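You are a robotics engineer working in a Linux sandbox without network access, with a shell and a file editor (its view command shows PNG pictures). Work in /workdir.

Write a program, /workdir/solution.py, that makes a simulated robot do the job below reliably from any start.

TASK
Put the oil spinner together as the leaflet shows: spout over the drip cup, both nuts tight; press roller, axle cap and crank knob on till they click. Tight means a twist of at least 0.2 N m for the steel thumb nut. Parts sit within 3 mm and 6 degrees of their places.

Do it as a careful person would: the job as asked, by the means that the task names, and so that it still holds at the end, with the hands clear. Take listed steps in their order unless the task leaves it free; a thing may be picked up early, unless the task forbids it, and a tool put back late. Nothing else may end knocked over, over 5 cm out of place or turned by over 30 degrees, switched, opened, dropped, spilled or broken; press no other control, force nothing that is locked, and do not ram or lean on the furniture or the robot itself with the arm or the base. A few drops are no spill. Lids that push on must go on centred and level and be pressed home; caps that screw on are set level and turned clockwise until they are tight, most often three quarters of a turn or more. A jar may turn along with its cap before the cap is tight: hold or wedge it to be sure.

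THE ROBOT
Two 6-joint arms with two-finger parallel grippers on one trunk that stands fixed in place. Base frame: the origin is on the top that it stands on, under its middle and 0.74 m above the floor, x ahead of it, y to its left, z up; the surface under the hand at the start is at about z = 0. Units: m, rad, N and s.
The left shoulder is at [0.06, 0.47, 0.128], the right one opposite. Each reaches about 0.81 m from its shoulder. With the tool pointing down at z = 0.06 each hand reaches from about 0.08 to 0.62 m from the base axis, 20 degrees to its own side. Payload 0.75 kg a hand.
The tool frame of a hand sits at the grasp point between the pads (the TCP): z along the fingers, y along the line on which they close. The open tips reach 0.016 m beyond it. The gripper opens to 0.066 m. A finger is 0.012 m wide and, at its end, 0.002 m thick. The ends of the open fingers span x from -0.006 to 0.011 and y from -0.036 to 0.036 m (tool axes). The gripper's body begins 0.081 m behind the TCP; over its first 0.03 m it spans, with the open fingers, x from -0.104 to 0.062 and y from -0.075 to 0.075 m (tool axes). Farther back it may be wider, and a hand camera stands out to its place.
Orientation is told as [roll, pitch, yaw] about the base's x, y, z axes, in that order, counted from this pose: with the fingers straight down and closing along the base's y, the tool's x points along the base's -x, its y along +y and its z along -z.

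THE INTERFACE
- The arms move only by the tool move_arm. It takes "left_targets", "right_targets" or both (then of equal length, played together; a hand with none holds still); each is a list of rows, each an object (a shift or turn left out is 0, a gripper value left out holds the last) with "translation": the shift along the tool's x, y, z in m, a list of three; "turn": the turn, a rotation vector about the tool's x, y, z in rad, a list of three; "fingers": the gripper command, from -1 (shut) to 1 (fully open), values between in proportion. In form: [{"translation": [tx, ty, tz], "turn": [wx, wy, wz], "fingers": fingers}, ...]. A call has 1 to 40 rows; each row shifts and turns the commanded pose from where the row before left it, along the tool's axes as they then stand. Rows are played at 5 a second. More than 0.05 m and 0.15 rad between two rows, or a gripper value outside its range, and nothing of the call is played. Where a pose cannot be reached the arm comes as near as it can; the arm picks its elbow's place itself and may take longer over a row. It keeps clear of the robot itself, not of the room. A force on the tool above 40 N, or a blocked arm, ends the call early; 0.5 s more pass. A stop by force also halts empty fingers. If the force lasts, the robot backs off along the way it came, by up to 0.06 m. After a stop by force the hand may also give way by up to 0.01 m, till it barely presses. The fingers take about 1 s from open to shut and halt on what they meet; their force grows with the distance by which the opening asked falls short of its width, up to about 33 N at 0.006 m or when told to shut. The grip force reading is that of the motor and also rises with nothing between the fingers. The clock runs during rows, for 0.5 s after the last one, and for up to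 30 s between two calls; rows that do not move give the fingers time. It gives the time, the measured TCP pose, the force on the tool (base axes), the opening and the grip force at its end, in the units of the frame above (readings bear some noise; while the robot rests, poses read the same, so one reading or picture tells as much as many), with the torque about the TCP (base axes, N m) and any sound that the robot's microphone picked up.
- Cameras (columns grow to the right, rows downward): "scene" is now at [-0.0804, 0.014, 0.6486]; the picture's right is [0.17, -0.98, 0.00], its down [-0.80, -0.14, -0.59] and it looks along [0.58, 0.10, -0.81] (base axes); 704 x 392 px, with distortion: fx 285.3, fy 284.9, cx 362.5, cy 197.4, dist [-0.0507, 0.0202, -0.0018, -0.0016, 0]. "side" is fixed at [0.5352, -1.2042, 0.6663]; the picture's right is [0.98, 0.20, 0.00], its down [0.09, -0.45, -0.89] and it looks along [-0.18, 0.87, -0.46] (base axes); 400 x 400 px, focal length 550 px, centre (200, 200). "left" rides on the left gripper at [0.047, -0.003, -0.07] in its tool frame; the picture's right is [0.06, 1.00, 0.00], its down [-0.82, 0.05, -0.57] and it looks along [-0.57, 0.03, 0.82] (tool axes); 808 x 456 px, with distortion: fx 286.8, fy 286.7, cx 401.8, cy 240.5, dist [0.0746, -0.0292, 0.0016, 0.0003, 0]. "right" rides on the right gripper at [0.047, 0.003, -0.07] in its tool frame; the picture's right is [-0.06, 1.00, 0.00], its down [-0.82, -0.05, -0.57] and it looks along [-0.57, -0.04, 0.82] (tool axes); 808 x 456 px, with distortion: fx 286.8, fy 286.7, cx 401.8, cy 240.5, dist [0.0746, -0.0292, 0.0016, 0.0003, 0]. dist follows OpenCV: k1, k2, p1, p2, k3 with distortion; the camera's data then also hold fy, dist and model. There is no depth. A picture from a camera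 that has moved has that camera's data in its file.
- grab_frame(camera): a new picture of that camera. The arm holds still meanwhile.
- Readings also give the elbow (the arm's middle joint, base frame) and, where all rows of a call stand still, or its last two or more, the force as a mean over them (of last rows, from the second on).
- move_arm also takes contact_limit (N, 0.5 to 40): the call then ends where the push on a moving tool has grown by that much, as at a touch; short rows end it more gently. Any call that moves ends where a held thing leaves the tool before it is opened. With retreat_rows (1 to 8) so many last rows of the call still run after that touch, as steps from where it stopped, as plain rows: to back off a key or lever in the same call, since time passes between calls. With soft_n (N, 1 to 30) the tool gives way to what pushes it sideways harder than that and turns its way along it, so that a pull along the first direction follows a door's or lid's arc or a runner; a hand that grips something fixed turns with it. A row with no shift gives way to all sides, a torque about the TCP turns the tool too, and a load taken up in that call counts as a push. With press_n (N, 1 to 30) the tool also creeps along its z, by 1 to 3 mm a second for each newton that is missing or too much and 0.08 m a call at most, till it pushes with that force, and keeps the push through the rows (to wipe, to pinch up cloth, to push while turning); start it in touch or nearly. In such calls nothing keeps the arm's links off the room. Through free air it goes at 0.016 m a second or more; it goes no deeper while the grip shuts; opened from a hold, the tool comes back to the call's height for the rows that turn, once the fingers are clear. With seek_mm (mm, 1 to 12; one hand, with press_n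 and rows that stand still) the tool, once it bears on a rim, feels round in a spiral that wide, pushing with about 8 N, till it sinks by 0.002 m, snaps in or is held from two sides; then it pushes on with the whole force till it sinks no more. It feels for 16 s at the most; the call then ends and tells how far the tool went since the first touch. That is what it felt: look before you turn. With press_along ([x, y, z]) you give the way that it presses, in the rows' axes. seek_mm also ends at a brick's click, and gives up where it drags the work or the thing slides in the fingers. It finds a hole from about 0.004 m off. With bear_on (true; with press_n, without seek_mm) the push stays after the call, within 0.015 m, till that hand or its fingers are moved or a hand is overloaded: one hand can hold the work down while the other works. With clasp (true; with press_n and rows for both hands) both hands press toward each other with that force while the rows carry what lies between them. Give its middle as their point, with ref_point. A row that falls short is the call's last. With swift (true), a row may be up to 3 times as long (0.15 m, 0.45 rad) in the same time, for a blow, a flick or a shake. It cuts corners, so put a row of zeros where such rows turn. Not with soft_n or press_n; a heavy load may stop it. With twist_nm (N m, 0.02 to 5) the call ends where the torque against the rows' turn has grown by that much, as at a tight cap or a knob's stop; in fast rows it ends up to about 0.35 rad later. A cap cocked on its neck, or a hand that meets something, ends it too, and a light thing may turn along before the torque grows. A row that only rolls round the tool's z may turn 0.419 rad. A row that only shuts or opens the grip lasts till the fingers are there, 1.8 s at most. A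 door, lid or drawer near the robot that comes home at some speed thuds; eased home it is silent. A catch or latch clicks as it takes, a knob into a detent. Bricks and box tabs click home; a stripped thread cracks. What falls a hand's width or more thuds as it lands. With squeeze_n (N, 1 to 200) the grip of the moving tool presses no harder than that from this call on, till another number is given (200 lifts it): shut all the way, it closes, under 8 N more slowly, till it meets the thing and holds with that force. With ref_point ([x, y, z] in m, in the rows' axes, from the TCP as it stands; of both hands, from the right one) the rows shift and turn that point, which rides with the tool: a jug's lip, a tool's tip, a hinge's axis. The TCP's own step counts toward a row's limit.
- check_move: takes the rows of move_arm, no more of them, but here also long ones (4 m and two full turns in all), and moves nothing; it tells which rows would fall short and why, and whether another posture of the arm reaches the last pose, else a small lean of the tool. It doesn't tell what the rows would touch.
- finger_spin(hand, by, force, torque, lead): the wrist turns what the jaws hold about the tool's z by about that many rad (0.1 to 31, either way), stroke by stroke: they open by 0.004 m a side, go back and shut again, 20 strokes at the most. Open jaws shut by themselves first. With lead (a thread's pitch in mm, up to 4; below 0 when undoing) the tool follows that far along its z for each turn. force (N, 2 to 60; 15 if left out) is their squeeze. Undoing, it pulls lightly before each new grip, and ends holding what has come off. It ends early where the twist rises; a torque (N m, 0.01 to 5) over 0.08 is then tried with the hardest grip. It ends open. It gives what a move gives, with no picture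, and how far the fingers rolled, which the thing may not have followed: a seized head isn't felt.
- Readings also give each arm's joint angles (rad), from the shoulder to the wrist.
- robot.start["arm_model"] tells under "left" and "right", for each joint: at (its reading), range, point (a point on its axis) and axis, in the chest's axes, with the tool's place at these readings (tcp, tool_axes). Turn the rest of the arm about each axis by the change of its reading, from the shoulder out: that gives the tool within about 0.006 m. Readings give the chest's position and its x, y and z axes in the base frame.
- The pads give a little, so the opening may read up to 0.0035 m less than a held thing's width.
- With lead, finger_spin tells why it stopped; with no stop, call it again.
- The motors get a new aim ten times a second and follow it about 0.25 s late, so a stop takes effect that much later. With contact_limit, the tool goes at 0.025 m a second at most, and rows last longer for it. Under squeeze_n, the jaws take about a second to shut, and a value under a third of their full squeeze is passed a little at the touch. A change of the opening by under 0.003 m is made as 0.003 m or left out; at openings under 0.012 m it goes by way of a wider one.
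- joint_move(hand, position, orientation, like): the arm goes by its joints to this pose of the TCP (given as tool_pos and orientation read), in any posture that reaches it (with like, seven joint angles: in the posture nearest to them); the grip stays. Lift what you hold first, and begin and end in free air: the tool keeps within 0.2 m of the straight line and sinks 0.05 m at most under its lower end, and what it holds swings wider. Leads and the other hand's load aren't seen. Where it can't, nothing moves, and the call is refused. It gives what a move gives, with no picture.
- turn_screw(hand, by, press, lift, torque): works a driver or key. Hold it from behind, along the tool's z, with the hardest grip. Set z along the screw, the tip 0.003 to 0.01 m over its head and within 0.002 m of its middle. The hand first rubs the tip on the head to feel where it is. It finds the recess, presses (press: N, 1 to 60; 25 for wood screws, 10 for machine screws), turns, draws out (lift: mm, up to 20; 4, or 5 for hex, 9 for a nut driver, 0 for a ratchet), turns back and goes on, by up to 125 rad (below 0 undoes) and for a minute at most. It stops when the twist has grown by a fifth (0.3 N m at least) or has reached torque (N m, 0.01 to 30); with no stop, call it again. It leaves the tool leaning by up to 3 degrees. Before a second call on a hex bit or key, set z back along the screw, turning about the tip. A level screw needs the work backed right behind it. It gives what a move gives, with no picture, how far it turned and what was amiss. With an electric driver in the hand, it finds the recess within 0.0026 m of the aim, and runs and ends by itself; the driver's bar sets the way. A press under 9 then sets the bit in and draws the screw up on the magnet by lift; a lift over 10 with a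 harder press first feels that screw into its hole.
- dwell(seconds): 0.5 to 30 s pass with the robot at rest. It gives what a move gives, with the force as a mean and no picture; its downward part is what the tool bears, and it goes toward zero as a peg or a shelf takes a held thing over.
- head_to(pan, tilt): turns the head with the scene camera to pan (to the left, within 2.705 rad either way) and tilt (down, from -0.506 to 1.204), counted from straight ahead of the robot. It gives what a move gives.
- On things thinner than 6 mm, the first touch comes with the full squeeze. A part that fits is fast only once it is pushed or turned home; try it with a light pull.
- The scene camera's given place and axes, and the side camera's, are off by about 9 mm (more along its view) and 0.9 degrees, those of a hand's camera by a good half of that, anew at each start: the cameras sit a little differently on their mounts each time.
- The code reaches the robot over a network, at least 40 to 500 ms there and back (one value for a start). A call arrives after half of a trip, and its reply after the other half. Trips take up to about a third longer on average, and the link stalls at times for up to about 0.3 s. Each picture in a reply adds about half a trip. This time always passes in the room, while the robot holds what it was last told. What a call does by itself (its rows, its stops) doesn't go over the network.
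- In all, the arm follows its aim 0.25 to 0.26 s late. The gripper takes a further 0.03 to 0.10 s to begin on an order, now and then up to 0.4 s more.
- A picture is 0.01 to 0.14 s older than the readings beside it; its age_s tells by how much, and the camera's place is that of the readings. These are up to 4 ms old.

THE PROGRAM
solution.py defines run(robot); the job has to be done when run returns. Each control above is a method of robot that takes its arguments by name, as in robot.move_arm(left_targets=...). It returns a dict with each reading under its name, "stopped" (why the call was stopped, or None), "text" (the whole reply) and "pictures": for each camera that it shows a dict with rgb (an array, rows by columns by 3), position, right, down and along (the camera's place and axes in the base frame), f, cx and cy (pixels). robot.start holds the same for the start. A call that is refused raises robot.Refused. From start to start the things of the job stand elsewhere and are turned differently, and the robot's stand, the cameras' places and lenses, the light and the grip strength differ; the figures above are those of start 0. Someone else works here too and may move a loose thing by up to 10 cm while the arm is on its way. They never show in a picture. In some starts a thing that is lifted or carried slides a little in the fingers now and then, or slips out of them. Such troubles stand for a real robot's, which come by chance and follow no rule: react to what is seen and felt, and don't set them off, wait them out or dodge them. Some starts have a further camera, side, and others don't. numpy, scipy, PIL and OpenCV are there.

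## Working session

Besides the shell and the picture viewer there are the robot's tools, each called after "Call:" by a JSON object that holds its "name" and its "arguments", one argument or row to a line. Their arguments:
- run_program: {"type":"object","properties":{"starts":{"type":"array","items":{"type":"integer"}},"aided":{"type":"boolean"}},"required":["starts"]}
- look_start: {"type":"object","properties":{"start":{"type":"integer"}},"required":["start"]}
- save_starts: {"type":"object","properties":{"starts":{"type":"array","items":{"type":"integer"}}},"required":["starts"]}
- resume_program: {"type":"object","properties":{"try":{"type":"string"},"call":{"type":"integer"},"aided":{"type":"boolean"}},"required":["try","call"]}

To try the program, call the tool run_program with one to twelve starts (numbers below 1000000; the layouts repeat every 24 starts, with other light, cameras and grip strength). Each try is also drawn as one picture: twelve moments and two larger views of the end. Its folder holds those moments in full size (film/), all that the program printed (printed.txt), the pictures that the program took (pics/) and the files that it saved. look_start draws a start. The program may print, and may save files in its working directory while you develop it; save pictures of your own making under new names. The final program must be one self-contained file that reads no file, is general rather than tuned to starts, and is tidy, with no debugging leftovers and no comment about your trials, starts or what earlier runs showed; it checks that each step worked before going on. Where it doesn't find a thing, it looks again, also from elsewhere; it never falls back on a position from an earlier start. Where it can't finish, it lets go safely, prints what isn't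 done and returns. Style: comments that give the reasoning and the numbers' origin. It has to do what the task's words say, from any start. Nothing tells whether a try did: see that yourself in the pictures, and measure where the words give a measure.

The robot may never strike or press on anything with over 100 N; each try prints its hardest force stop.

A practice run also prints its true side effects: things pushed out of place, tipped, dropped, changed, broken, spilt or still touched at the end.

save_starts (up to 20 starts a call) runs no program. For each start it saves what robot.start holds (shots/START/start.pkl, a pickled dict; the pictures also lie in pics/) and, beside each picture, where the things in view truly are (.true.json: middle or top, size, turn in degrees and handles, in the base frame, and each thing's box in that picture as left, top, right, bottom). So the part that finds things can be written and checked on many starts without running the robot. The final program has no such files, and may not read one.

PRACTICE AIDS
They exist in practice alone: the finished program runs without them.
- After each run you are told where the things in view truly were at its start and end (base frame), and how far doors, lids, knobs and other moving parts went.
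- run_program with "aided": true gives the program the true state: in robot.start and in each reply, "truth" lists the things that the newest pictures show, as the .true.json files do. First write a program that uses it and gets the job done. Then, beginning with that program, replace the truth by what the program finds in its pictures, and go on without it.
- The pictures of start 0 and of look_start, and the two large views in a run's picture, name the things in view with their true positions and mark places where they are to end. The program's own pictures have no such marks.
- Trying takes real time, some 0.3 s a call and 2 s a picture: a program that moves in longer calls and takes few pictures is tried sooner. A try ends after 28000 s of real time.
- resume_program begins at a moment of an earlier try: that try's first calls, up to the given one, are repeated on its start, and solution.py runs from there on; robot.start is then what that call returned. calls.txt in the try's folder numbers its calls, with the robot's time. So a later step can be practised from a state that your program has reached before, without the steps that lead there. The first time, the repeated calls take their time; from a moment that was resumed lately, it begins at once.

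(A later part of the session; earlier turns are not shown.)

```bash
cd /workdir; cat src/c_vision.py src/d_find.py
```

```text
# ---------------------------------------------------------------- pictures

# The outline of a finger as the hand's camera sees it (tool frame, mm, y outwards from the pad), fitted to
# pictures at several openings: its far edge, its tip and its near edge.
FINGER_EDGES = np.array([[(-3.6, 0.5, 9.3), (-21.2, 5.4, -38.8)],
                         [(9.3, 0.0, 14.8), (3.3, 0.0, 14.75)],
                         [(15.3, 17.7, -21.3), (7.6, 0.5, 17.4)]])

# Brightness and two colour differences.
OPPONENTS = np.float32([[1 / 3, 1, 0.5], [1 / 3, -1, 0.5], [1 / 3, 0, -1]])


def finger_edges(opening, side):
    return (FINGER_EDGES + [0, opening / MM / 2, 0]) * [1, side, 1]


class View:
    """One picture. pose is the camera's frame in the room; a hand's camera also has a mount and fingers in view."""

    def __init__(self, picture, opening=None):
        self.rgb = cv2.GaussianBlur(picture["rgb"].astype(np.float32), (0, 0), 0.7)
        self.tones = np.sqrt(self.rgb + 10) @ OPPONENTS    # the root evens out the grain of dark and light places
        self.size = np.array(self.rgb.shape[1::-1])
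        self.focal = np.array([picture["f"], picture.get("fy", picture["f"])])
        self.centre = np.array([picture["cx"], picture["cy"]])
        self.distortion = picture.get("dist", np.zeros(5))
        axes = Rotation.from_matrix(np.column_stack([picture["right"], picture["down"], picture["along"]]))
        self.read = self.pose = frame(axes.as_matrix(), picture["position"])
        self.opening, self.mount = opening, None

    @cached_property
    def tint(self):
        """Logs of brightness, of red to green and of blue to green, counted from those of the bare table."""
        logs = np.log(self.rgb + 4) @ np.float32([[1 / 3, 1, 0], [1 / 3, -1, -1], [1 / 3, 0, 1]])
        points = apply(inv(self.pose), np.column_stack(grid(span(0.03, 0.6, 0.01), span(-0.55, 0.6, 0.01), [0])))
        samples = np.vstack([self.sample(logs, self.project(points[self.shows(points)])), (np.log(120), 0, 0)])
        return logs - np.median(samples[length(samples[:, 1:]) < 0.28], axis=0).astype(np.float32)    # it is grey

    def project(self, points):
        """Pixels of points in the camera's frame."""
        depth = np.maximum(points[..., Z], MM)
        x, y = np.clip(points[..., X] / depth, -2.2, 2.2), np.clip(points[..., Y] / depth, -1.4, 1.4)
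        k1, k2, p1, p2, k3 = self.distortion
        r2 = np.minimum(x * x + y * y, 3.2)    # beyond the picture's corners the polynomial would fold back
        gain = 1 + r2 * (k1 + r2 * (k2 + r2 * k3))
        return self.centre + self.focal * np.stack([x * gain + 2 * p1 * x * y + p2 * (r2 + 2 * x * x),
                                                    y * gain + p1 * (r2 + 2 * y * y) + 2 * p2 * x * y], -1)

    def shows(self, points):
        """Which points (camera's frame) lie within the picture and not behind the fingers."""
        pixels = self.project(points)
        seen = (points[..., Z] > 0.02) & (pixels > 5).all(-1) & (pixels < self.size - 6).all(-1)
        if self.mount is not None:
            rays = unit(points @ self.mount[:3, :3].T)
            for side in (-1, 1):
                edges = finger_edges(self.opening, side) * MM - self.mount[:3, 3]
                normals = unit(np.cross(edges[:, 0], edges[:, 1]))
                normals *= np.sign(normals @ edges[[2, 0, 0], [0, 1, 1]].T).diagonal()[:, None]
                seen &= (rays @ normals.T < -0.012).any(-1)    # 0.012 rad is some three pixels
            # The fingers' roots come into view from the sides as they shut.
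            wide = (self.opening / 2 + 7 * MM) / (19 * MM)
            seen &= (rays[..., X] > -0.42 * rays[..., Z]) | (abs(rays[..., Y]) < wide * rays[..., Z])
        return seen

    def sample(self, image, pixels):
        flat = pixels.reshape(-1, 2).astype(np.float32)
        padded = np.resize(flat, (len(flat) // 1024 + 1, 1024, 2))    # remap takes 32767 rows or columns at most
        values = cv2.remap(image, padded, None, cv2.INTER_LINEAR, borderMode=cv2.BORDER_REPLICATE)
        return values.reshape((-1,) + image.shape[2:])[:len(flat)].reshape(pixels.shape[:-1] + image.shape[2:])

    def density(self, pose):
        """Points per metre of outline that make one every 2.5 pixels."""
        return 0.4 * self.focal[0] / max(length(self.pose[:3, 3] - pose[:3, 3]), 0.08)

    def outline(self, body, pose, others=None):
        """The body's edges that show: points (room), their pixels and the edges' normals in the picture."""
        eye = self.pose[:3, 3]
        points, tangents = body.outline(apply(inv(pose), eye), self.density(pose))
        points, tangents = apply(pose, points), tangents @ pose[:3, :3].T
        seen = self.shows(apply(inv(self.pose), points))
        if others is not None:
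            seen[seen] = ~others.hides(eye, points[seen])
        return points[seen], *self.trace(points[seen], tangents[seen])

    def trace(self, points, tangents):
        """The pixels of points on edges (room), and the edges' normals in the picture."""
        pixels, ahead = self.project(apply(inv(self.pose), np.array([points, points + 1e-4 * tangents])))
        return pixels, unit(ahead - pixels)[:, ::-1] * (1, -1)

    def edges_near(self, pixels, normals, reach):
        """How far along each normal the likeliest edge lies (pixels), and how strong it is (0 to 1)."""
        steps = np.arange(-reach - 1, reach + 1.01, 0.5)
        across = pixels[:, None] + steps[:, None] * normals[:, None]
        along = np.c_[-normals[:, Y], normals[:, X]][:, None]
        profile = sum(self.sample(self.tones, across + k * along) for k in (-1, 0, 1)) / 3
        slope = length(profile[:, 4:] - profile[:, :-4])
        before, here, after, steps = slope[:, :-2], slope[:, 1:-1], slope[:, 2:], steps[3:-3]
        peak = (here > before) & (here >= after) & (here > 0.25)    # the grain stays under 0.25
        merit = peak * np.sqrt(np.minimum(here, 2.5)) * np.exp(-0.5 * (steps / (0.6 * reach)) ** 2)
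        best = np.arange(len(pixels)), merit.argmax(1)
        summit = 0.25 * (before - after)[best] / np.minimum((before + after - 2 * here)[best], -1e-6)
        return np.where(peak[best], steps[best[1]] + summit, 0), peak[best] * np.minimum(here[best] / 1.5, 1)

    def best_motion(self, body, pose, motions, others=None, image=None, blur=1.0):
        """The pose after that one of the motions (room) which brings the body's outline onto the most contrast."""
        points, _, normals = self.outline(body, pose, others)
        if len(points) < 6:
            return pose
        keep = slice(None, None, len(points) // 200 + 1)
        points, offset = points[keep], 1.5 * blur * normals[keep]
        image = cv2.GaussianBlur(self.tones if image is None else image, (0, 0), blur)
        merit = []
        for some in np.array_split(motions, len(motions) // 1000 + 1):
            pixels = self.project(apply(inv(self.pose) @ some, points))
            change = self.sample(image, pixels + offset) - self.sample(image, pixels - offset)
            merit.append(np.minimum(length(change.reshape(change.shape[:2] + (-1,))), 1.5).mean(1))
        return motions[np.concatenate(merit).argmax()] @ pose


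@dataclass
class Fit:
    pose: np.ndarray
    support: float        # the share of the outline that lies on an edge of the picture
    count: int            # the points of the outline that show
    weight: np.ndarray    # 6 x 6, how firmly the picture holds the pose (inverse covariance)


def fit(views, body, pose, spread, others=None, reach=6, expected=None, pivot=None):
    """Moves the body until its outline lies on the edges in the pictures.

    spread (three turns in degrees, three shifts in mm, in the pivot's frame) tells how far it may be from the
    expected pose; reach is how many pixels its outline may be off at first.
    """
    expected = pose if expected is None else expected
    pivot = shift(*expected[:3, 3]) if pivot is None else pivot
    prior = np.diag(1 / (np.array(spread) * np.repeat([DEG, MM], 3)) ** 2)
    for reach in [r for r in (12, 9, 6, 4) if r <= reach] + [3, 2, 2]:
        rates, gaps, strengths = [], [], []
        for view in views:
            points, pixels, normals = view.outline(body, pose, others)
            gap, strength = view.edges_near(pixels, normals, reach)
            seen = inv(view.pose)
            pull = np.column_stack([((view.project(apply(seen, points + 1e-5 * axis)) - pixels) * normals).sum(1)
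                                    for axis in pivot[:3, :3].T]) / 1e-5
            rates.append(np.c_[np.cross(apply(inv(pivot), points), pull), pull])
            gaps.append(gap)
            strengths.append(strength)
        rate, gap, strength = np.vstack(rates), np.concatenate(gaps), np.concatenate(strengths)
        if len(gap) < 6:
            return Fit(expected, 0.0, 0, np.zeros((6, 6)))
        strayed, step = step_of(inv(pivot) @ pose @ inv(expected) @ pivot), np.zeros(6)
        for _ in range(5):
            # Points on another edge count for little; neighbours err alike, so each is trusted to a pixel only.
            trust = strength / (1 + ((gap - rate @ step) / (0.17 * reach)) ** 2)
            weight = rate.T @ (trust[:, None] * rate)
            step = np.linalg.solve(weight + prior, rate.T @ (trust * gap) - prior @ strayed)
        pose = pivot @ nudge(step) @ inv(pivot) @ pose
    return Fit(pose, np.mean((abs(gap - rate @ step) < 0.7) & (strength > 0)), len(gap), weight)


# ---------------------------------------------------------------- finding things

# The bounds of each colour's tint (see View.tint), from pictures of the parts in many lights.
COLOURS = {"green": [(-1.2, -0.6, -0.5), (0.3, -0.15, -0.08)], "blue": [(-1.2, -0.6, 0.15), (0.3, -0.1, 0.8)],
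           "red": [(-1.2, 0.68, -0.35), (0.3, 1.6, 0.1)], "orange": [(-1.2, 0.33, -1.2), (0.3, 0.75, -0.25)],
           "tan": [(-0.7, 0.08, -0.5), (0.6, 0.32, -0.14)], "yellow": [(-1.4, 0.05, -3), (0.3, 0.4, -0.5)],
           "black": [(-3, -0.06, -0.06), (-0.55, 0.06, 0.06)], "white": [(0, -0.05, -0.08), (0.9, 0.06, 0.05)],
           "steel": [(-0.65, -0.05, -0.05), (0.4, 0.05, 0.05)]}

# The table is mapped from straight above, at the heights where the parts have their top edges.
CELL = 2 * MM
MAP_X, MAP_Y = np.arange(-0.02, 0.72, CELL), np.arange(-0.62, 0.68, CELL)
MAP_LEVELS = np.array([12, 26, 42, 80]) * MM
CONVINCING = 0.3    # the merit from which a thing counts as seen


@dataclass(eq=False)
class Thing:
    part: Part
    pose: np.ndarray         # in the room while it is loose, in the tool's frame while held, else in the base's
    merit: float = 1.0       # how well the pictures bear it out, from 0 to 1
    oriented: bool = True    # false until its mark has been seen

    @property
    def middle(self):
        return apply(self.pose, (0, 0, self.part.height / 2))

    @property
    def lean(self):
        return round(lean_of(self.pose) / LYING) * LYING


def likeness(tint, colour):
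    low, high = np.float32(COLOURS[colour])
    return np.exp(-((np.maximum(np.maximum(low - tint, tint - high), 0) / np.float32([0.15, 0.05, 0.05])) ** 2).sum(-1))


class Map:
    """The views' tints, projected onto one level and blended; near and steep views count most."""

    def __init__(self, views, level, screen=None):
        points = np.column_stack(grid(MAP_X[::4], MAP_Y[::4], [level]))
        fine = np.stack(np.meshgrid(np.arange(len(MAP_Y)) / 4, np.arange(len(MAP_X)) / 4), -1).astype(np.float32)
        total, weights = 0, 1e-3
        for view in views:
            eye, local = view.pose[:3, 3], apply(inv(view.pose), points)
            weight = view.shows(local) * ((eye[Z] - level) / length(local) ** 2) ** 3
            if screen:
                weight[weight > 0] *= ~screen.hides(eye, points[weight > 0])
            coarse = np.c_[view.project(local), weight].reshape(len(MAP_X[::4]), -1, 3).astype(np.float32)
            coarse[..., 2] = cv2.erode(coarse[..., 2], np.ones((3, 3)))
            coarse = cv2.remap(coarse, fine, None, cv2.INTER_LINEAR, borderMode=cv2.BORDER_REPLICATE)
            total = total + coarse[..., 2:] * cv2.remap(view.tint, coarse[..., :2].copy(), None, cv2.INTER_LINEAR)
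            weights = weights + coarse[..., 2:]
        self.tint = total / weights

    @cached_property
    def edges(self):
        """The products of the slopes, scaled so that a clear edge gives 1 across itself and 0 along itself."""
        x, y = np.gradient(self.tint, axis=(0, 1))
        products = np.array([(x * x).sum(-1), 2 * (x * y).sum(-1), (y * y).sum(-1)])
        return products / (products[0] + products[2] + 0.04 ** 2)

    @staticmethod
    def mean_over(image, points, weights=1.0):
        """For each cell, the mean of the image over the points laid out round that cell."""
        cells = np.round(points[:, :2] / CELL).astype(int)
        half = abs(cells).max()
        kernel = np.zeros((2 * half + 1, 2 * half + 1), np.float32)
        np.add.at(kernel, tuple((cells + half).T), weights / len(points))
        return cv2.filter2D(image, -1, kernel, borderType=cv2.BORDER_CONSTANT)

    def filled(self, face, colour, poses):
        """For each cell, how much of the face has the colour in the best of the poses, and which pose that is."""
        coloured = likeness(self.tint, colour)
        scores = [self.mean_over(coloured, apply(pose, face)) for pose in poses]
        return np.max(scores, 0), np.argmax(scores, 0)

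    def outlined(self, body):
        """For each cell, how much of the upright body's outline lies along edges."""
        points, tangents = body.outline(np.array([0, 0, 9.0]), 2 / CELL)
        x, y, _ = tangents.T
        return sum(self.mean_over(image, points, weights) for image, weights in zip(self.edges, (y * y, -x * y, x * x)))


def peaks(scores, count):
    """The highest cells that lie 20 mm apart, if they come near the best: their indices and their shifts."""
    scores = cv2.GaussianBlur(scores, (0, 0), 1)
    scores = scores * (scores >= cv2.dilate(scores, np.ones((21, 21))))
    cells = [np.unravel_index(k, scores.shape) for k in np.argsort(-scores, None)[:count]]
    return [(cell, shift(MAP_X[cell[0]], MAP_Y[cell[1]])) for cell in cells if scores[cell] > max(0.6 * scores.max(), 0.1)]


def nearest_views(views, point, count):
    """The views that show the point largest and from most nearly above."""
    views = [view for view in views if view.shows(apply(inv(view.pose), [point]))[0]]
    return sorted(views, key=lambda view: length(view.pose[:3, 3] - point) ** 2 / (view.pose[Z, 3] - point[Z]))[:count]


def merit_of(view, part, found, others):
    """How far a fit is borne out by edges and colour, from 0 to 1; it is less where little of the part shows."""
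    eye, face = view.pose[:3, 3], apply(found.pose, part.face)
    face = apply(inv(view.pose), face[~others.joined([(part.body, found.pose)]).hides(eye, face)])
    colours = likeness(view.sample(view.tint, view.project(face[view.shows(face)])), part.colour)
    whole = len(part.body.outline(apply(inv(found.pose), eye), view.density(found.pose))[0])
    return found.support * colours.sum() / (len(colours) + 1) * min(found.count / min(0.6 * whole, 60), 1)


def weigh(view, thing, others, doubt=7.0):
    """The thing as one view shows it, when its place on the table is known to within doubt (mm)."""
    part = thing.part
    has_heading = part is BAR or thing.lean == LYING
    yaws = span(-1, 1, 0.34) * (4 if part is BAR else 12) * DEG if has_heading else [0]
    x, y, yaw = grid(*[span(-doubt, doubt, doubt / 6) * MM] * 2, yaws)
    pose = view.best_motion(part.body, thing.pose, about(thing.middle, shift(x, y) @ spin(Z, yaw)), others)
    found = fit([view], part.body, pose, (0.01, 0.01, 5 if has_heading else 0.01, 4, 4, 0.2), others, reach=4)
    return Thing(part, found.pose, merit_of(view, part, found, others), thing.oriented)


def mark_outlines(thing, turns, eye, density, others):
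    """What the eye would see of the thing's mark after each of the turns: points, tangents, the turn's number."""
    part, found = thing.part, []
    for number, pose in enumerate(thing.pose @ turns):
        points, tangents = part.mark.outline(apply(inv(pose), eye), density)
        found.append(np.c_[apply(pose, points), tangents @ pose[:3, :3].T, np.full(len(points), number)])
    found = np.vstack(found)
    found = found[~others.joined([(part.body, thing.pose)]).hides(eye, found[:, :3])]
    return found[:, :3], found[:, 3:6], found[:, 6].astype(int)


def orient(thing, views, others):
    """Turns the thing so that its mark lies where the views show it. Gives the turns that are still open.

    Each view votes for a turn where the mark would lie on edges, and against it where it would lie on none.
    """
    part, votes, sights = thing.part, [np.zeros(len(thing.part.turns))], [None]
    for view in views:
        seen = weigh(view, thing, others, 3)
        if seen.merit > CONVINCING:
            density = view.density(seen.pose)
            points, tangents, numbers = mark_outlines(seen, part.turns, view.pose[:3, 3], density, others)
            shown = view.shows(apply(inv(view.pose), points))
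            pixels, normals = view.trace(points[shown], tangents[shown])
            change = length(view.sample(view.tones, pixels + 1.5 * normals) - view.sample(view.tones, pixels - 1.5 * normals))
            whole = len(part.mark.outline(np.array([0, 0, -1.0]), density)[0])
            votes.append(np.bincount(numbers[shown], np.minimum(change, 1.5) - 0.7, len(part.turns)) / whole)
            sights.append((view, seen))
    scores = np.sum(votes, 0)
    best = scores.argmax()
    turns = inv(part.turns[best]) @ part.turns
    rivals = (length(step_of(turns)[:, :3]) > 25 * DEG) & (scores > scores[best] - 0.25)
    thing.pose, thing.oriented = thing.pose @ part.turns[best], not rivals.any()
    note("orient", part.name, np.array(votes)[1:, best], scores[length(step_of(turns)[:, :3]) > 25 * DEG].max())
    clearest = sights[np.array(votes)[:, best].argmax()]
    if thing.oriented and clearest and part.turns is ANY_YAW:
        view, seen = clearest
        thing.pose = fit([view], part.body, seen.pose @ part.turns[best], (0.01, 0.01, 2, 1, 1, 0.5), others, reach=3).pose
    return np.vstack([EYE[None], turns[rivals]])


def overlap(one, other):
    """Whether two things would be in the same place."""
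    plans = [cKDTree(apply(thing.pose, thing.part.body.cloud)[:, :2]) for thing in (one, other)]
    return min(plans[0].query(other.middle[:2])[0], plans[1].query(one.middle[:2])[0]) < 9 * MM


def find(parts, views, known, screen, tumbled=False):
    """Things for as many of the parts as the views show, apart from the known bodies (body, pose).

    Colour and outline on the map propose places; fitting the part to the best views of each decides.
    """
    maps, others, proposals = {}, Body().joined(known), []
    taken = cKDTree(np.vstack([apply(pose, body.cloud) for body, pose in known]))
    free = taken.query(np.column_stack(grid(MAP_X[::2], MAP_Y[::2], [0.012])), distance_upper_bound=8 * MM)[0] > 1
    free = cv2.resize(free.reshape(len(MAP_X[::2]), -1).astype(np.float32), (len(MAP_Y), len(MAP_X)))
    for part in dict.fromkeys(parts):
        for lean in part.rests[:2 if tumbled else 1]:
            yaws = np.arange(0, 180, 7.5 if part is BAR else 20) if part is BAR or lean == LYING else np.zeros(1)
            poses = spin(Z, yaws * DEG) @ part.resting(lean)
            level = abs(MAP_LEVELS - apply(poses[0], part.face)[:, Z].max() + 3 * MM).argmin()
            if level not in maps:
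                maps[level] = Map(views, MAP_LEVELS[level], screen)
            scores, which = maps[level].filled(part.face, part.colour, poses)
            if len(poses) == 1:
                scores *= maps[level].outlined(part.body)
            for cell, place in peaks(scores * free, 5):
                thing = Thing(part, place @ poses[which[cell]], oriented=part.mark is None)
                seen = sorted((weigh(view, thing, others) for view in nearest_views(views, thing.middle, 3)),
                              key=lambda thing: -thing.merit)
                if seen:
                    seen[0].merit = np.mean([thing.merit for thing in seen[:2]])
                    proposals.append(seen[0])
    found, wanted = [], list(parts)
    for thing in sorted(proposals, key=lambda thing: -thing.merit):
        if thing.merit > CONVINCING and thing.part in wanted and not any(overlap(thing, other) for other in found):
            wanted.remove(thing.part)
            found.append(thing)
    return found


def find_base(view, body):
    """The base, with what is fitted to it, from its green plate; None if the view does not show it."""
    poses, plate = spin(Z, np.arange(0, 360, 10) * DEG), Body(BASE.shapes[0][0]).surface(6 * MM)
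    scores, which = Map([view], 12 * MM).filled(plate, "green", poses)
    x, y, yaw = grid(*[span(-18, 18, 3) * MM] * 2, span(-9, 9, 1.5) * DEG)
    fits = [Fit(EYE, 0.0, 0, EYE)]
    for cell, place in peaks(scores, 2):
        middle = apply(place @ poses[which[cell]], plate.mean(0))
        for turn in HEADINGS[::6]:    # the plate's plan alone hardly tells its sides apart
            pose = about(middle, spin(Z, turn)) @ place @ poses[which[cell]]
            pose = view.best_motion(body, pose, about(middle, shift(x, y) @ spin(Z, yaw)), blur=1.5)
            fits.append(fit([view], body, pose, (0.7, 0.7, 5, 15, 15, 8), reach=6))
    best = max(fits, key=lambda found: found.support)
    note("base fits", np.array([f.support for f in fits]))
    return flattened(best.pose) if best.support > 0.45 else None


def find_leaflet(view):
    """The leaflet, which faces the robot: the place of its sheet that is bright inside and has the table before it."""
    x, y = grid(span(0.3, 0.66, 0.004), span(-0.3, 0.3, 0.006))
    along, across = grid(span(4, 304, 20) * MM, span(-204, 204, 34) * MM)
    inside = apply(LEAFLET.shapes[0][1], np.c_[along, across, 0 * along])
    border = inside[(along < 5 * MM) | ((abs(across) > 200 * MM) & (along < 0.09))]
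    outside = border + np.where(border[:, :1] < 5 * MM, (-10 * MM, 0, -8 * MM), np.sign(border * (0, 1, 0)) * 14 * MM)
    light = [view.sample(view.tint[..., 0], view.project(apply(inv(view.pose) @ shift(x, y), points))) for points in (border, outside)]
    best = np.clip(light[0] - light[1], -0.3, 0.3).mean(1).argmax()
    return shift(x[best], y[best])
```

```bash
cd /workdir; cat src/e_arm.py; cat dev/z_note.py dev/z_job.py
```

```text
# ---------------------------------------------------------------- the arms

# Link lengths from robot.start["arm_model"]. The joint angles used here are zero with the arm stretched out
# level; the limits are the model's, a little narrowed.
UPPER_ARM, FOREARM, HAND = 0.3059, 0.3, 0.1998
FLANGE = spin(Y, 90 * DEG)
LOWEST = np.array([-2.9, -3.1, 0.0, -2.0, 0.25, -2.9])
HIGHEST = np.array([2.9, -0.25, 2.6, 2.0, 2.1, 2.9])
STRETCH = 0.595                 # shoulder to wrist; at the full 0.606 the elbow would have no control left
DOWNWARD = spin(Y, 180 * DEG)   # the tool at orientation zero
FULL_OPENING = 66 * MM

# A joint comes to rest short of its aim: by its friction, either way, and by its sag. Both were measured over
# many moves, in degrees, as a constant and a share for each N m that the arm's own weight puts on the joint.
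FRICTION = np.array([[0.16, 0.53, 0.44, 0.1, 0.22, 0.14], [0, 0.08, 0, 0, 0, 0]]) * DEG
SAG = np.array([[0, 0.18, 0.41, 0, 0, 0], [0, 0.15, 0, 0.66, 0.28, 0]]) * DEG


def links(angles):
    """The frames of elbow, wrist and tool, from the shoulder."""
    q = np.moveaxis(angles, -1, 0)
    elbow = spin(Z, q[0]) @ spin(Y, q[1]) @ shift(UPPER_ARM)
    wrist = elbow @ spin(Y, q[2]) @ shift(FOREARM)
    return elbow, wrist, wrist @ spin(X, q[3]) @ spin(Y, q[4]) @ spin(X, q[5]) @ shift(HAND) @ FLANGE


def angles_for(tool):
    """Joint angles, elbow up, for tool frames given from the shoulder, and the stretch that they take."""
    wrist = tool[..., :3, 3] - HAND * tool[..., :3, Z]
    stretch = length(wrist)
    far = np.clip(stretch, 0.02, UPPER_ARM + FOREARM - 1e-6)
    swing = np.arctan2(wrist[..., Y], wrist[..., X])
    lift = -np.arcsin(wrist[..., Z] / stretch) - np.arccos((UPPER_ARM**2 + far**2 - FOREARM**2) / (2 * UPPER_ARM * far))
    bend = np.arccos((far**2 - UPPER_ARM**2 - FOREARM**2) / (2 * UPPER_ARM * FOREARM))
    rest = spin(Y, -lift - bend) @ spin(Z, -swing) @ tool @ FLANGE.T
    return np.stack([swing, lift, bend, np.arctan2(rest[..., 1, 0], -rest[..., 2, 0]),
                     np.arccos(np.clip(rest[..., 0, 0], -1, 1)), np.arctan2(rest[..., 0, 1], rest[..., 0, 2])], -1), stretch


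def burden(angles):
    """The moments (N m) of the arm's weight that matter, taking 8, 9 and 9 N for upper arm, forearm and hand."""
    elbow, wrist, tool = links(angles)
    hand = 9 * 0.4 * (tool - wrist)[..., :3, 3]
    arm = 8.5 * elbow[..., :3, 3] + 13.5 * wrist[..., :3, 3] + hand
    axes = (elbow[..., :3, Y], wrist[..., :3, X], (wrist @ spin(X, angles[..., 3]))[..., :3, Y])
    result = np.zeros(angles.shape)
    for joint, axis, lever in zip((1, 3, 4), axes, (arm, hand, hand)):
        result[..., joint] = axis[..., Y] * lever[..., X] - axis[..., X] * lever[..., Y]
    return result


def eased(count):
    """Shares of a way for so many rows, starting and ending gently."""
    speed = np.minimum(np.minimum(np.arange(count), np.arange(count)[::-1]) + 0.5, 2.0)
    return np.cumsum(speed) / speed.sum()


def rows_for(way, turn, pace):
    """How many eased rows a move of that length and turn takes at this share of the greatest speed."""
    return int(np.ceil(max(way / 0.04, turn / 0.12) / pace + 1.5))


class Link:
    """The line to the robot, with its latest readings and the sounds it has reported."""

    def __init__(self, robot):
        self.robot, self.reply, self.heard = robot, robot.start, ""

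    def call(self, control, **arguments):
        try:
            self.reply = getattr(self.robot, control)(**arguments)
        except self.robot.Refused as refusal:
            raise Mishap(f"{control} was refused: {refusal}") from refusal
        self.heard += str(self.reply.get("heard", ""))
        return self.reply

    def picture(self, camera):
        return self.robot.grab_frame(camera=camera)["pictures"][camera]


class Arm:
    """One arm. angles are the joints as read; pose is where the tool truly is, given the measured errors."""

    def __init__(self, link, side):
        self.link, self.side = link, side
        start = link.robot.start
        self.shoulder = shift(*np.add(start["chest position"], start["arm_model"][side]["point"][1]))
        self.read_mount = inv(self.read_pose) @ View(start["pictures"][side]).read
        self.set_errors(np.zeros(18))
        self.aim = self.read_pose       # the commanded pose, from which the rows count
        self.bias = np.zeros(6)         # what the friction model leaves unexplained, such as a load's sag
        self.moves = 0                  # free moves since the load last changed
        self.held = None

    def set_errors(self, errors):
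        """The errors of the shoulder's frame, of the six joints' zeros and of the camera's mount."""
        self.errors, self.zeros = errors, errors[6:12]
        self.root, self.mount = self.shoulder @ nudge(errors[:6]), self.read_mount @ nudge(errors[12:])

    def reading(self, name):
        return self.link.reply[f"{self.side}_{name}"]

    @property
    def read_pose(self):
        return frame(Rotation.from_euler("xyz", self.reading("orientation")).as_matrix(),
                     self.reading("tool_pos")) @ DOWNWARD

    @property
    def angles(self):
        return angles_for(inv(self.shoulder) @ self.read_pose)[0]

    @property
    def pose(self):
        return self.pose_at(self.angles)

    @property
    def opening(self):
        return self.reading("grip_width")

    def pose_at(self, angles):
        return self.root @ links(angles + self.zeros)[2]

    def solve(self, poses):
        """The joint angles for true poses, and the spare reach (m), which is negative where there are none."""
        angles, stretch = angles_for(inv(self.root) @ poses)
        angles = angles - self.zeros
        return angles, np.where(((angles > LOWEST) & (angles < HIGHEST)).all(-1), STRETCH - stretch, -1.0)

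    def look(self):
        view = View(self.link.picture(self.side), self.opening)
        view.angles = angles_for(inv(self.shoulder) @ view.read @ inv(self.read_mount))[0]
        self.place_view(view)
        return view

    def place_view(self, view):
        view.mount, view.tool = self.mount, self.pose_at(view.angles)
        view.pose = view.tool @ self.mount

    def take_aim(self):
        """Makes the commanded pose a known one; only in free air."""
        self.aim = self.read_pose
        self.link.call("joint_move", hand=self.side, position=list(self.reading("tool_pos")),
                       orientation=list(self.reading("orientation")))

    def send(self, aims, opening=None, rest=1, **options):
        """Plays rows through the commanded poses, then holds still for some rows."""
        rows = []
        for aim in aims:
            step = step_of(inv(self.aim) @ aim)
            most = 0.41 if abs(np.delete(step, Z)).max() < 1e-7 else 0.145    # a row's limits; a plain roll may be longer
            count = int(max(length(step[:3]) / most, length(step[3:]) / 0.048)) + 1
            for k in range(count):
                row = step_of(inv(nudge(step * k / count)) @ nudge(step * (k + 1) / count)).round(7)
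                rows.append({"translation": row[3:].tolist(), "turn": row[:3].tolist()})
            self.aim = aim
        rows += [{"translation": [0.0, 0.0, 0.0]} for _ in range(rest)]
        if opening is not None:
            rows[0]["fingers"] = float(np.clip(2 * opening / FULL_OPENING - 1, -1, 1))
        for first in range(0, len(rows), 40):
            reply = self.link.call("move_arm", **{f"{self.side}_targets": rows[first:first + 40]}, **options)
            if reply["stopped"]:
                self.aim = self.read_pose
                break
        return reply

    def lead(self, angles, way):
        """The aim's lead over joints that move forward (way 1) or back (-1), or that are to stay put (0)."""
        moments = burden(angles)
        return way * (FRICTION[0] + FRICTION[1] * moments) - SAG[0] - SAG[1] * moments + self.bias

    def drive(self, path, free=True, **options):
        """Moves the joints through the rows of the path. Only moves in free air teach about friction."""
        path = np.atleast_2d(path)
        steps = np.diff(np.vstack([self.angles, path]), axis=0)
        way = np.sign(steps) * (abs(steps) > 1e-5)
        for k in range(1, len(way)):
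            way[k] = np.where(way[k] == 0, way[k - 1], way[k])
        reply = self.send(self.shoulder @ links(path + self.lead(path, way))[2], **options)
        if reply["stopped"]:
            if free:
                raise Mishap(reply["stopped"])
        elif free:
            # Each call's aim is off by about a millimetre at random, so a miss is believed only in part.
            self.bias += max(1 / (self.moves + 1.5), 0.25) * abs(way[-1]) * np.clip(path[-1] - self.angles, -DEG, DEG)
            self.moves += 1
        return reply

    def swept(self, stations, pace=1.0):
        """The rows of a path that runs straight, in joint angles, from station to station."""
        rows = []
        for start, end in zip(stations, stations[1:]):
            poses = self.pose_at(np.linspace(start, end, 9))
            steps = step_of(inv(poses[:-1]) @ poses[1:])
            count = rows_for(length(steps[:, 3:]).sum(), length(steps[:, :3]).sum(), pace)
            rows.append(start + eased(count)[:, None] * (end - start))
        return np.vstack(rows)

    def straight(self, goal, pace=0.5):
        """The rows of a path on which the tool runs straight to the goal."""
        start = self.pose
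        step = step_of(inv(start) @ goal)
        shares = eased(rows_for(length(step[3:]), length(step[:3]), pace))
        return self.solve(np.array([start @ nudge(share * step) for share in shares]))[0]

    def glide(self, goal, pace=0.5, **options):
        return self.drive(self.straight(goal, pace), **options)

    def rates(self, point):
        """How the tool turns and how a point of it (room) moves with each joint: 6 x 6."""
        moved = self.pose_at(self.angles + 1e-5 * np.eye(6)) @ inv(self.pose)
        return step_of(shift(*-point) @ moved @ shift(*point)).T / 1e-5

    def settle(self, goal, point, tolerance=0.5 * MM, turn=2 * DEG):
        """Brings a point of the tool (its frame) to its place in the goal pose; gives the sideways miss.

        Turning the shoulder or the elbow back means crossing up to 20 mm of slack, so the last millimetres are
        made with the swing and the wrist, at the price of a fraction of a degree in lean.
        """
        allowed = np.array([0.8 * DEG, 0.8 * DEG, turn, tolerance, tolerance, 2 * MM])
        for attempt in range(7):
            here = apply(self.pose, point)
            miss = step_of(shift(*-here) @ goal @ inv(self.pose) @ shift(*here))
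            if attempt == 6 or (length(miss[3:5]) < tolerance and (abs(miss) < allowed).all()):
                return length(miss[3:5])
            rates = self.rates(here) / allowed[:, None]
            for joints in ([0, 4], [0, 4, 5], [0, 3, 4, 5], [0, 1, 3, 4, 5], [0, 1, 2, 3, 4, 5]):
                step = np.zeros(6)
                step[joints] = np.linalg.lstsq(rates[:, joints], miss / allowed, rcond=None)[0]
                if abs(rates @ step - miss / allowed).max() < 0.85:
                    break
            self.drive(self.angles + np.where(abs(step) > 0.02 * DEG, step, 0))

    def grip(self, opening, **options):
        return self.send([], opening, **options)


import pickle,time,traceback
np.set_printoptions(precision=2,suppress=True,linewidth=200)
LOGF=[]
def note(*a):
    if not LOGF: LOGF.append(open('log.txt','w'))
    print(*[f'{x:.2f}' if isinstance(x,(float,np.floating)) else x for x in a],flush=True,file=LOGF[0])
NAMES={'drip cup':CUP,'bearing bush':BUSH,'spinner drum':DRUM,'spinner basket':BASKET,'spinner lid':LID,'spacer sleeve':SLEEVE,'bridge bar':BAR,'hand wheel':WHEEL,'steel thumb nut':NUT,'drive roller':ROLLER,'axle cap':CAP,'crank knob':KNOB}
def layout(ts):
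    things=[];base=leaf=None
    for t in ts:
        P=shift(*t['centre'][:2])@spin(Z,t['yaw']*DEG)
        if t['name']=='spinner base': base=P@shift(y=0.041)
        elif 'leaflet' in t['name']: leaf=P@spin(Z,90*DEG)@shift(-0.0965)
        elif t['name'] in NAMES:
            p=NAMES[t['name']]
            if p is DRUM: P=P@shift(y=0.013)
            things.append(Thing(p,P@p.resting(LYING if p is KNOB else UPRIGHT)))
    return base,leaf,things

import sys as _sys,types as _types
if __name__ not in _sys.modules or _sys.modules[__name__].__dict__ is not globals():
    class _M(_types.ModuleType):
        def __getattr__(s,n): return globals()[n]
    _sys.modules[__name__]=_M(__name__)
import os
WATCH=[None];SHOWN=[0];CALLS=[0];JOB=[None]
def show(view,items,scale=1.5):
    im=cv2.resize(view.rgb.clip(0,255).astype(np.uint8)[...,::-1],None,fx=scale,fy=scale,interpolation=cv2.INTER_CUBIC)
    for k,(body,pose) in enumerate(items):
        others=Body().joined([it for j,it in enumerate(items) if j!=k])
        for p in view.outline(body,pose,others)[1]:
            u,v=np.round((p+0.5)*scale-0.5).astype(int);im[v,u]=[(0,0,255),(255,255,0),(255,0,255)][k%3]
    cv2.imwrite(f'v{CALLS[0]:04d}_{SHOWN[0]:03d}.jpg',im,[1,90]);note(f'      [v{CALLS[0]:04d}_{SHOWN[0]:03d}]');SHOWN[0]+=1
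class Spy:
    def __init__(s,robot): s.r=robot;s.start=robot.start;s.Refused=robot.Refused;s.truth={}
    def __getattr__(s,name):
        f=getattr(s.r,name)
        def g(**k):
            r=f(**k);CALLS[0]+=1
            s.last=r
            extra=[l for l in r['text'].split('\n') if l and 'joints allow' not in l and not l.startswith(('time_s','left_','right_','chest','head ','stops so far'))]
            if extra and name!='grab_frame': note('   >>',CALLS[0],name,' | '.join(extra)[:400])
            b=JOB[0]
            if name=='grab_frame' and WATCH[0] and b:
                for t in r.get('truth',[]):
                    if t['name']=='spinner base': s.base=t
                for t in r.get('truth',[]):
                    if NAMES.get(t['name']) is WATCH[0] and hasattr(s,'base'):
                        B=shift(*s.base['centre'][:2])@spin(Z,s.base['yaw']*DEG)@shift(y=0.041)
                        c=apply(inv(B),t['centre']);txt=''
                        for a in b.arms:
                            if a.held:
                                e=apply(b.base,c)-apply(a.pose@a.held.pose,(0,0,a.held.part.height/2))
                                if length(e)<0.03: txt=f' inhand err {e/MM}'
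                        if length(c[:2])<0.14 or txt: note('      T',c/MM,'tilt',t['tilt'],'yaw',t['yaw']-s.base['yaw'],t['foot_top_z'],'B',s.base['centre'][:2],s.base['yaw'],txt)
            return r
        return g
class P(pickle.Pickler):
    def persistent_id(s,o):
        if isinstance(o,Part): return ('part',o.name)
        if isinstance(o,Step): return ('step',STEPS.index(o))
        if isinstance(o,Spy): return ('robot',0)
def save(b,k):
    P(open(f'state{k:02d}.pkl','wb')).dump(dict(k=k,calls=CALLS[0],job=b));note('==== step',k,'call',CALLS[0],'time',b.link.reply['time_s'],'cpu',time.process_time())
def restore(robot,f):
    class U(pickle.Unpickler):
        def persistent_load(s,i): return {'part':lambda:{p.name:p for p in NAMES.values()}[i[1]],'step':lambda:STEPS[i[1]],'robot':lambda:robot}[i[0]]()
        def find_class(s,m,n): return globals()[n] if n in ('Job','Arm','Link','Thing','Load') else super().find_class(m,n)
    st=U(open(f,'rb')).load();CALLS[0]=st['calls']
    return st['job'],st['k']
def run(robot):
    robot=Spy(robot)
    try:
        if RESUME:
            b,first=restore(robot,RESUME);b.link.call('dwell',seconds=0.5);JOB[0]=b
        else:
            b=JOB[0]=Job(robot);first=0
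            b.survey([s.part for s in STEPS]);note('surveyed',b.link.reply['time_s'],'cpu',time.process_time())
            b.make_way()
        for k in range(first,LAST):
            save(b,k);WATCH[0]=STEPS[k].part
            b.do(STEPS[k])
        save(b,LAST)
        b.leave();robot.grab_frame(camera='scene')
    except Exception:
        note(traceback.format_exc());print(traceback.format_exc()[-300:])
```

```bash
cd /workdir; cat src/f_plan.py
```

```text
# ---------------------------------------------------------------- room to move

class Hull:
    """A convex piece of the hand or its load, in the tool's frame."""

    def __init__(self, corners):
        self.corners = corners
        self.planes = np.unique(ConvexHull(corners).equations.round(6), axis=0).astype(np.float32)

    @classmethod
    def tapered(cls, *sections):
        """From cross-sections (z, x from, x to, y from, y to), in mm."""
        return cls(np.array([(x, y, z) for z, *sides in sections for x, y in box(*sides)]) * MM)

    @classmethod
    def round_load(cls, part, grip):
        """An upright prism round a part, which sits at grip in the tool's frame."""
        plan = part.body.cloud[:, :2]
        plan = np.unique(plan[(plan @ ring(1, 0, 16)[0][:, :2].T).argmax(0)], axis=0)
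        return cls(apply(grip, np.vstack([np.c_[plan, np.full(len(plan), z)] for z in (0, part.height)])))

    def distance(self, points):
        return (points @ self.planes[:, :3].T + self.planes[:, 3]).max(-1)


# From the gripper's given sizes and its pictures. A finger's y counts outwards from its pad.
FINGERTIP = Hull.tapered((15.5, -2, 11.5, 0, 2.5), (-32, -22, 22, 0, 24))
FINGER_ROOT = Hull.tapered((-32, -22, 22, 0, 24), (-48, -28, 40, 0, 42), (-81, -38, 55, 0, 42))
GRIPPER = [Hull.tapered((-81, -45, 62, -75, 75), (-125, -45, 62, -75, 75)),       # rail
           Hull.tapered((-81, -104, -30, -30, 30), (-150, -104, -30, -30, 30)),   # the bracket beside it
           Hull.tapered((-125, -45, 45, -45, 45), (-240, -45, 45, -45, 45))]      # wrist
FOREARM_RADIUS = 40 * MM
FAR_ENOUGH = 30 * MM    # gaps are not told apart beyond this
SLIM = 4 * MM           # the fingertips' place is known that much better than the rest of the hand's

# The robot's own standing parts, measured in the pictures: the mast, which leans back, and the arms' feet.
ROBOT = Body(Tube(52, 0, 85), Tube(32, 60, 400, turn=spin(Y, -20 * DEG), at=(20, 0, 0)),
             *[Tube(radius, 0, top, at=(60, y, 0)) for y in (-470, 470) for radius, top in ((105, 12), (78, 170))])


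def hand_gap(poses, opening, points, load=None):
    """The least distance from the hand, and its load, to any of the points, for each tool pose."""
    hulls = [FINGERTIP, FINGER_ROOT, *GRIPPER] + ([load] if load else [])
    corners = np.vstack([hull.corners for hull in hulls] + [(0, -0.075, 0)])
    low, high = corners.min(0) - FAR_ENOUGH, corners.max(0) + FAR_ENOUGH
    gaps = np.full(len(poses), FAR_ENOUGH)
    for first in range(0, len(poses), 32):
        some = poses[first:first + 32]
        bounds = apply(some, corners).reshape(-1, 3)
        near = points[((points > bounds.min(0) - FAR_ENOUGH) & (points < bounds.max(0) + FAR_ENOUGH)).all(1)]
        local = apply(inv(some), near).astype(np.float32)
        inside = ((local > low) & (local < high)).all(-1)
        local = local[inside]
        mirrored = np.c_[local[:, X], abs(local[:, Y]) - np.float32(opening / 2), local[:, Z]]
        distances = np.full(inside.shape, FAR_ENOUGH)
        distances[inside] = np.min([FINGERTIP.distance(mirrored) + SLIM, FINGER_ROOT.distance(mirrored)]
                                   + [hull.distance(local) for hull in hulls[2:]], axis=0)
        gaps[first:first + 32] = distances.min(1, initial=FAR_ENOUGH)
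    return gaps


def hand_corners(opening, load=None):
    """The corners of the fingertips, and those of all the rest."""
    tips, roots = (np.vstack([(hull.corners + [0, opening / 2, 0]) * [1, side, 1] for side in (-1, 1)])
                   for hull in (FINGERTIP, FINGER_ROOT))
    return tips, np.vstack([roots] + [hull.corners for hull in GRIPPER + ([load] if load else [])])


class Room:
    """What the hands have to keep clear of: points on things, the table and the wall behind the leaflet."""

    def __init__(self, clouds, wall):
        self.points, self.wall = np.vstack(clouds), wall
        self.tall = self.points[self.points[:, Z] > 0.08]

    @cached_property
    def plan(self):
        return cKDTree(self.points[self.points[:, Z] < 0.15, :2])

    def gap(self, arm, angles, opening, load=None):
        """The distance to things and the wall, and the height of the lowest corner, for each set of angles."""
        elbow, wrist, tool = (arm.root @ pose for pose in links(angles + arm.zeros))
        tips, rest = (apply(tool, corners) for corners in hand_corners(opening, load))
        gaps = np.minimum(hand_gap(tool, opening, self.points, load),
                          self.wall - np.maximum(tips[..., X].max(1), rest[..., X].max(1)))
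        forearm = np.linspace(elbow[:, :3, 3], wrist[:, :3, 3], 8)[2:]
        gaps = np.minimum(gaps, self.tall_tree.query(forearm, distance_upper_bound=0.08)[0].min(0) - FOREARM_RADIUS)
        return gaps, np.minimum(tips[..., Z].min(1) + SLIM, rest[..., Z].min(1))

    @cached_property
    def tall_tree(self):
        return cKDTree(self.tall)

    def way(self, arm, goal, opening, load=None):
        """Stations (joint angles) of a short, free way to the goal, or None."""
        ends = np.array([arm.angles, goal])
        end_places = arm.pose_at(ends)[:, :3, 3]

        def leeway(angles):
            gaps, heights = self.gap(arm, angles, opening, load)
            return np.minimum(gaps, heights / 3)    # well above the table, where a small part may lie unseen

        def detours(end):
            pose = arm.pose_at(end)
            inward = unit((arm.root[:3, 3] - pose[:3, 3]) * [1, 1, 0])
            rise, pull = grid([0, 0.03, 0.06, 0.1, 0.15, 0.2], [0, 0.04, 0.09, 0.16])
            angles, spare = arm.solve(shift(pull * inward[X], pull * inward[Y], rise) @ pose)
            return [end] + list(angles[1:][spare[1:] > 0])

        def travel(start, end):
            return length((end - start) * [0.4, 0.4, 0.3, 0.15, 0.15, 0.08])

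        def free(start, end):
            key = start.tobytes() + end.tobytes()
            if key not in known:
                angles = np.linspace(start, end, int(travel(start, end) / 0.012) + 2)
                # The arm trails its path by up to 10 mm; near the ends it goes slowly and may pass closer.
                from_ends = length(arm.pose_at(angles)[:, None, :3, 3] - end_places)
                known[key] = (leeway(angles) >= np.minimum((at_ends - 2 * MM + 0.1 * from_ends).min(1), 18 * MM)).all()
            return known[key]

        known, at_ends = {}, leeway(ends)
        ways = [(ends[0], up, down, ends[1]) for up in detours(ends[0]) for down in detours(ends[1])]
        for stations in sorted(ways, key=lambda way: sum(map(travel, way, way[1:]))):
            if free(*stations[:2]) and free(*stations[2:]) and free(*stations[1:3]):
                return [stations[0]] + [b for a, b in zip(stations, stations[1:]) if travel(a, b) > 0]
        return None


# ---------------------------------------------------------------- grips and routes

TILTS = np.array([-40, -30, -20, -10, 0, 8, 15, 22, 30, 37, 45, 55]) * DEG   # positive lowers the camera's side
SIDE_TILTS = np.r_[70:181:15, 195:311:15] * DEG
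PLAY = 7 * MM       # between each open pad and the part
REGRIP = 10.0       # the price of setting a part down and taking it again; the other prices count against it


def open_for(part):
    return min(part.width * MM + 2 * PLAY, FULL_OPENING)


def pad_of(part):
    """The point of the tool that comes to lie between the pads on the part: 4 mm up from the fingertips."""
    return np.array([part.pad, 0, 11.5]) * MM


def lift_for(part):
    """From the grip up to where the fingertips are well above the part."""
    return max(part.height - part.floor * MM + 35 * MM, 55 * MM)


def grasps_of(part, tilts):
    """Tool frames in the part's frame, grips by tilts, and which of them the part's own shape allows."""
    hands = spin(Y, -tilts) @ DOWNWARD @ shift(*-pad_of(part))
    tips = apply(hands, FINGERTIP.corners[FINGERTIP.corners[:, Z] > 0])[..., Z]
    heights = np.select([np.cos(tilts) > 0.5, np.cos(tilts) < -0.5],
                        [part.floor * MM - tips.min(1), part.height - part.floor * MM - tips.max(1)], part.height / 2)
    x, y, heading = np.array(part.grips).T
    grasps = (shift(x * MM, y * MM) @ spin(Z, heading))[:, None] @ shift(z=heights) @ hands
    allowed = hand_gap(grasps.reshape(-1, 4, 4), open_for(part), part.body.cloud) > SLIM + 0.5 * MM
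    return grasps, allowed.reshape(grasps.shape[:2])


@dataclass
class Move:
    arm: Arm
    grasp: np.ndarray    # the tool in the part's frame as it is taken
    target: np.ndarray   # where the part is brought
    final: bool


@dataclass
class Stop:
    """A place where a part is taken or put down, with a price for each arm, grip and tilt."""

    pose: np.ndarray
    lift: float          # how far the hand goes straight up and down there
    room: Room
    prices: np.ndarray
    checked: np.ndarray  # for each arm, whether nearness is in the prices yet


class Router:
    """Finds the cheapest chain of grips that takes a part from where it lies to its goal.

    Prices are for lean, stretch and nearness to other things, and for being like a tool pose that has failed.
    A move costs the prices at both its ends. Nearness is slow to work out, so it is added only where it counts.
    """

    def __init__(self, arms, part, grasps, allowed, failed=()):
        self.arms, self.part, self.grasps, self.allowed, self.failed = arms, part, grasps, allowed, failed

    @classmethod
    def for_loose(cls, arms, thing, failed=()):
        return cls(arms, thing.part, *grasps_of(thing.part, np.r_[TILTS, SIDE_TILTS] if thing.lean else TILTS), failed)

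    @classmethod
    def for_held(cls, arm, failed=()):
        """The grip is given, but a round part may still be put down at any heading."""
        grasps = (spin(Z, HEADINGS if arm.held.part.is_round else HEADINGS[:1]) @ inv(arm.held.pose))[:, None]
        return cls([arm], arm.held.part, grasps, np.ones(grasps.shape[:2], bool), failed)

    def stop(self, pose, room, lift=None, extra=0.0):
        lift = lift or lift_for(self.part)
        tools = pose @ self.grasps
        usable = self.allowed & (abs(tools[..., Z, Y]) < 0.13) & (tools[..., Z, Z] < -0.5)
        tools, prices = tools[usable], np.full((len(self.arms),) + usable.shape, np.inf)
        tilt = np.arctan2(-tools[:, Z, X], -tools[:, Z, Z]) / DEG
        tips, rest = (apply(tools, corners)[..., Z].min(1) for corners in hand_corners(open_for(self.part)))
        common = 0.025 * abs(tilt) + 0.05 * np.maximum(-tilt, 0) + np.where((tips > 0.3 * MM) & (rest > 6 * MM), 0, np.inf)
        for other in self.failed:
            common += 3 * ((length(tools[:, :3, 3] - other[:3, 3]) < 0.03) & (np.einsum("nij,ij->n", tools[:, :3, :3], other[:3, :3]) > 2.8))
        for arm, own in zip(self.arms, prices):
            (angles, spare), spare_above = arm.solve(tools), arm.solve(shift(z=lift) @ tools)[1]
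            spare = np.minimum(spare, spare_above)
            price = 0.5 * angles[:, 3] ** 2 + 0.15 * angles[:, 5] ** 2 + 60 * np.maximum(25 * MM - spare, 0)
            own[usable] = np.where(spare > 0, common + price, np.inf)
        return Stop(pose, lift, room, prices + extra, np.zeros(len(self.arms), bool))

    def check(self, stop, number):
        """Raises an arm's prices by how near its open hand comes to other things on its way down."""
        arm, usable = self.arms[number], np.isfinite(stop.prices[number])
        gaps = np.full(usable.sum(), FAR_ENOUGH)
        for rise in span(0, stop.lift, 35 * MM):
            left = gaps > 6 * MM
            if left.any():
                angles = arm.solve(shift(z=rise) @ stop.pose @ self.grasps[usable][left])[0]
                gaps[left] = np.minimum(gaps[left], stop.room.gap(arm, angles, open_for(self.part))[0])
        stop.prices[number][usable] += np.where(gaps > 6 * MM, 4 * np.maximum((22 * MM - gaps) / (16 * MM), 0) ** 2, np.inf)
        stop.checked[number] = True

    def cheapest_of(self, stops):
        """The stop, the grasp and the price that are best for a single taking or putting down."""
        while stops:
            stop = min(stops, key=lambda stop: stop.prices.min() + 0.5 * (not stop.checked.all()))
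            arm, grip, tilt = np.unravel_index(stop.prices.argmin(), stop.prices.shape)
            if stop.checked[arm] or not np.isfinite(stop.prices.min()):
                return stop, self.grasps[grip, tilt], stop.prices.min()
            self.check(stop, arm)
        return None, None, np.inf

    def spots(self, room, leans):
        """Stops at free places on the table, the roomier the cheaper."""
        part, found = self.part, []
        x, y = grid(span(0.09, 0.45, 0.03), span(-0.39, 0.39, 0.03))
        for lean in leans:
            plan = apply(part.resting(lean), part.body.cloud)[:, :2]
            plan = plan[ConvexHull(plan).vertices]
            plan = np.vstack([np.linspace(a, b, 1 + int(length(b - a) / 0.02), endpoint=False)
                              for a, b in zip(plan, np.roll(plan, 1, 0))] + [(0, 0)])
            yaws = HEADINGS[:1] if part.is_round and lean == UPRIGHT else HEADINGS[::2]
            for yaw in yaws:
                stands = shift(x, y) @ spin(Z, yaw)
                free = room.plan.query(apply(stands, np.c_[plan, np.zeros(len(plan))])[..., :2])[0].min(1)
                price = 30 * np.maximum(0.07 - free, 0)
                chosen, apart = [], 0.04 if len(yaws) == 1 else 0.08
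                for k in np.argsort(price + 0.1 * abs(y)):
                    if free[k] > 18 * MM and all(np.hypot(x[k] - x[j], y[k] - y[j]) > apart for j in chosen):
                        chosen.append(k)
                found += [self.stop(stands[k] @ part.resting(lean), room, extra=price[k]) for k in chosen]
        return found

    def first_move(self, start, goal, direct=True):
        """The first move of the cheapest chain, or None. Without direct the chain has a stop on the table."""
        stops = [start, goal]
        chain, total = self.cheapest_chain(stops, 1) if direct else (None, np.inf)
        if total > REGRIP + 2:
            stops += self.spots(goal.room, {UPRIGHT, round(lean_of(start.pose) / LYING) * LYING})
            other, other_total = self.cheapest_chain(stops, 3)
            chain, total = (other, other_total) if other_total < total else (chain, total)
        if chain is None:
            return None
        arm, kind, stop = chain[0]
        grip, tilt = ((start.prices[arm, :, kind].argmin(), kind) if self.part.is_round
                      else np.unravel_index(kind, self.allowed.shape))
        note("chain", self.part.name, total, [(self.arms[a].side, k) for a, k, _ in chain])
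        return Move(self.arms[arm], self.grasps[grip, tilt], stops[stop].pose, stop == 1)

    def cheapest_chain(self, stops, most):
        """The cheapest chain from the first stop to the second, as [(arm, kind of grasp, stop)], and its price.

        It has one move if most is 1, else from two up to most.
        """
        while True:
            # A round part may be put down at another heading, so only the tilt has to match at both ends.
            prices = np.array([(stop.prices.min(1) if self.part.is_round else stop.prices.reshape(len(self.arms), -1))
                               + 0.5 * ~stop.checked[:, None] for stop in stops]).reshape(len(stops), -1)
            reached, history, best = np.r_[0, np.full(len(stops) - 1, np.inf)], [], (np.inf, 0)
            for count in range(1, most + 1):
                taken = reached[:, None] + prices
                put = taken.min(0) + prices
                history.append((taken.argmin(0), put.argmin(1)))
                reached = put.min(1)
                if (count > 1 or most == 1) and reached[1] < best[0]:
                    best = (reached[1], count)
                reached[:2] = np.inf
                reached += REGRIP
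            if best[1] == 0:
                return None, np.inf
            chain, stop, unchecked = [], 1, set()
            for source, way in history[best[1] - 1::-1]:
                arm, kind = divmod(way[stop], prices.shape[1] // len(self.arms))
                chain.insert(0, (arm, kind, stop))
                unchecked |= {(end, arm) for end in (stop, source[way[stop]]) if not stops[end].checked[arm]}
                stop = source[way[stop]]
            if not unchecked:
                return chain, best[0]
            for stop, arm in unchecked:
                self.check(stops[stop], arm)


def free_arc(arm, room, axis, grasp, opening):
    """The widest range of headings (high, low) through which the hand can go round an upright axis at that grasp."""
    headings = np.arange(0, 720, 4) * DEG
    angles, spare = arm.solve(axis @ spin(Z, headings) @ grasp)
    usable = (spare > 3 * MM) & (abs(angles[:, 3]) < 1.3) & (abs(angles[:, 5]) < 2.7)
    usable[:90][usable[:90]] = usable[90:][usable[90:]] = room.gap(arm, angles[:90][usable[:90]], opening)[0] > 9 * MM
    runs = np.split(np.arange(len(headings)), np.flatnonzero(~usable))
    widest = max(runs, key=len)
    return (headings[widest[-1]], headings[widest[1]]) if len(widest) > 1 else (0.0, 0.0)
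```

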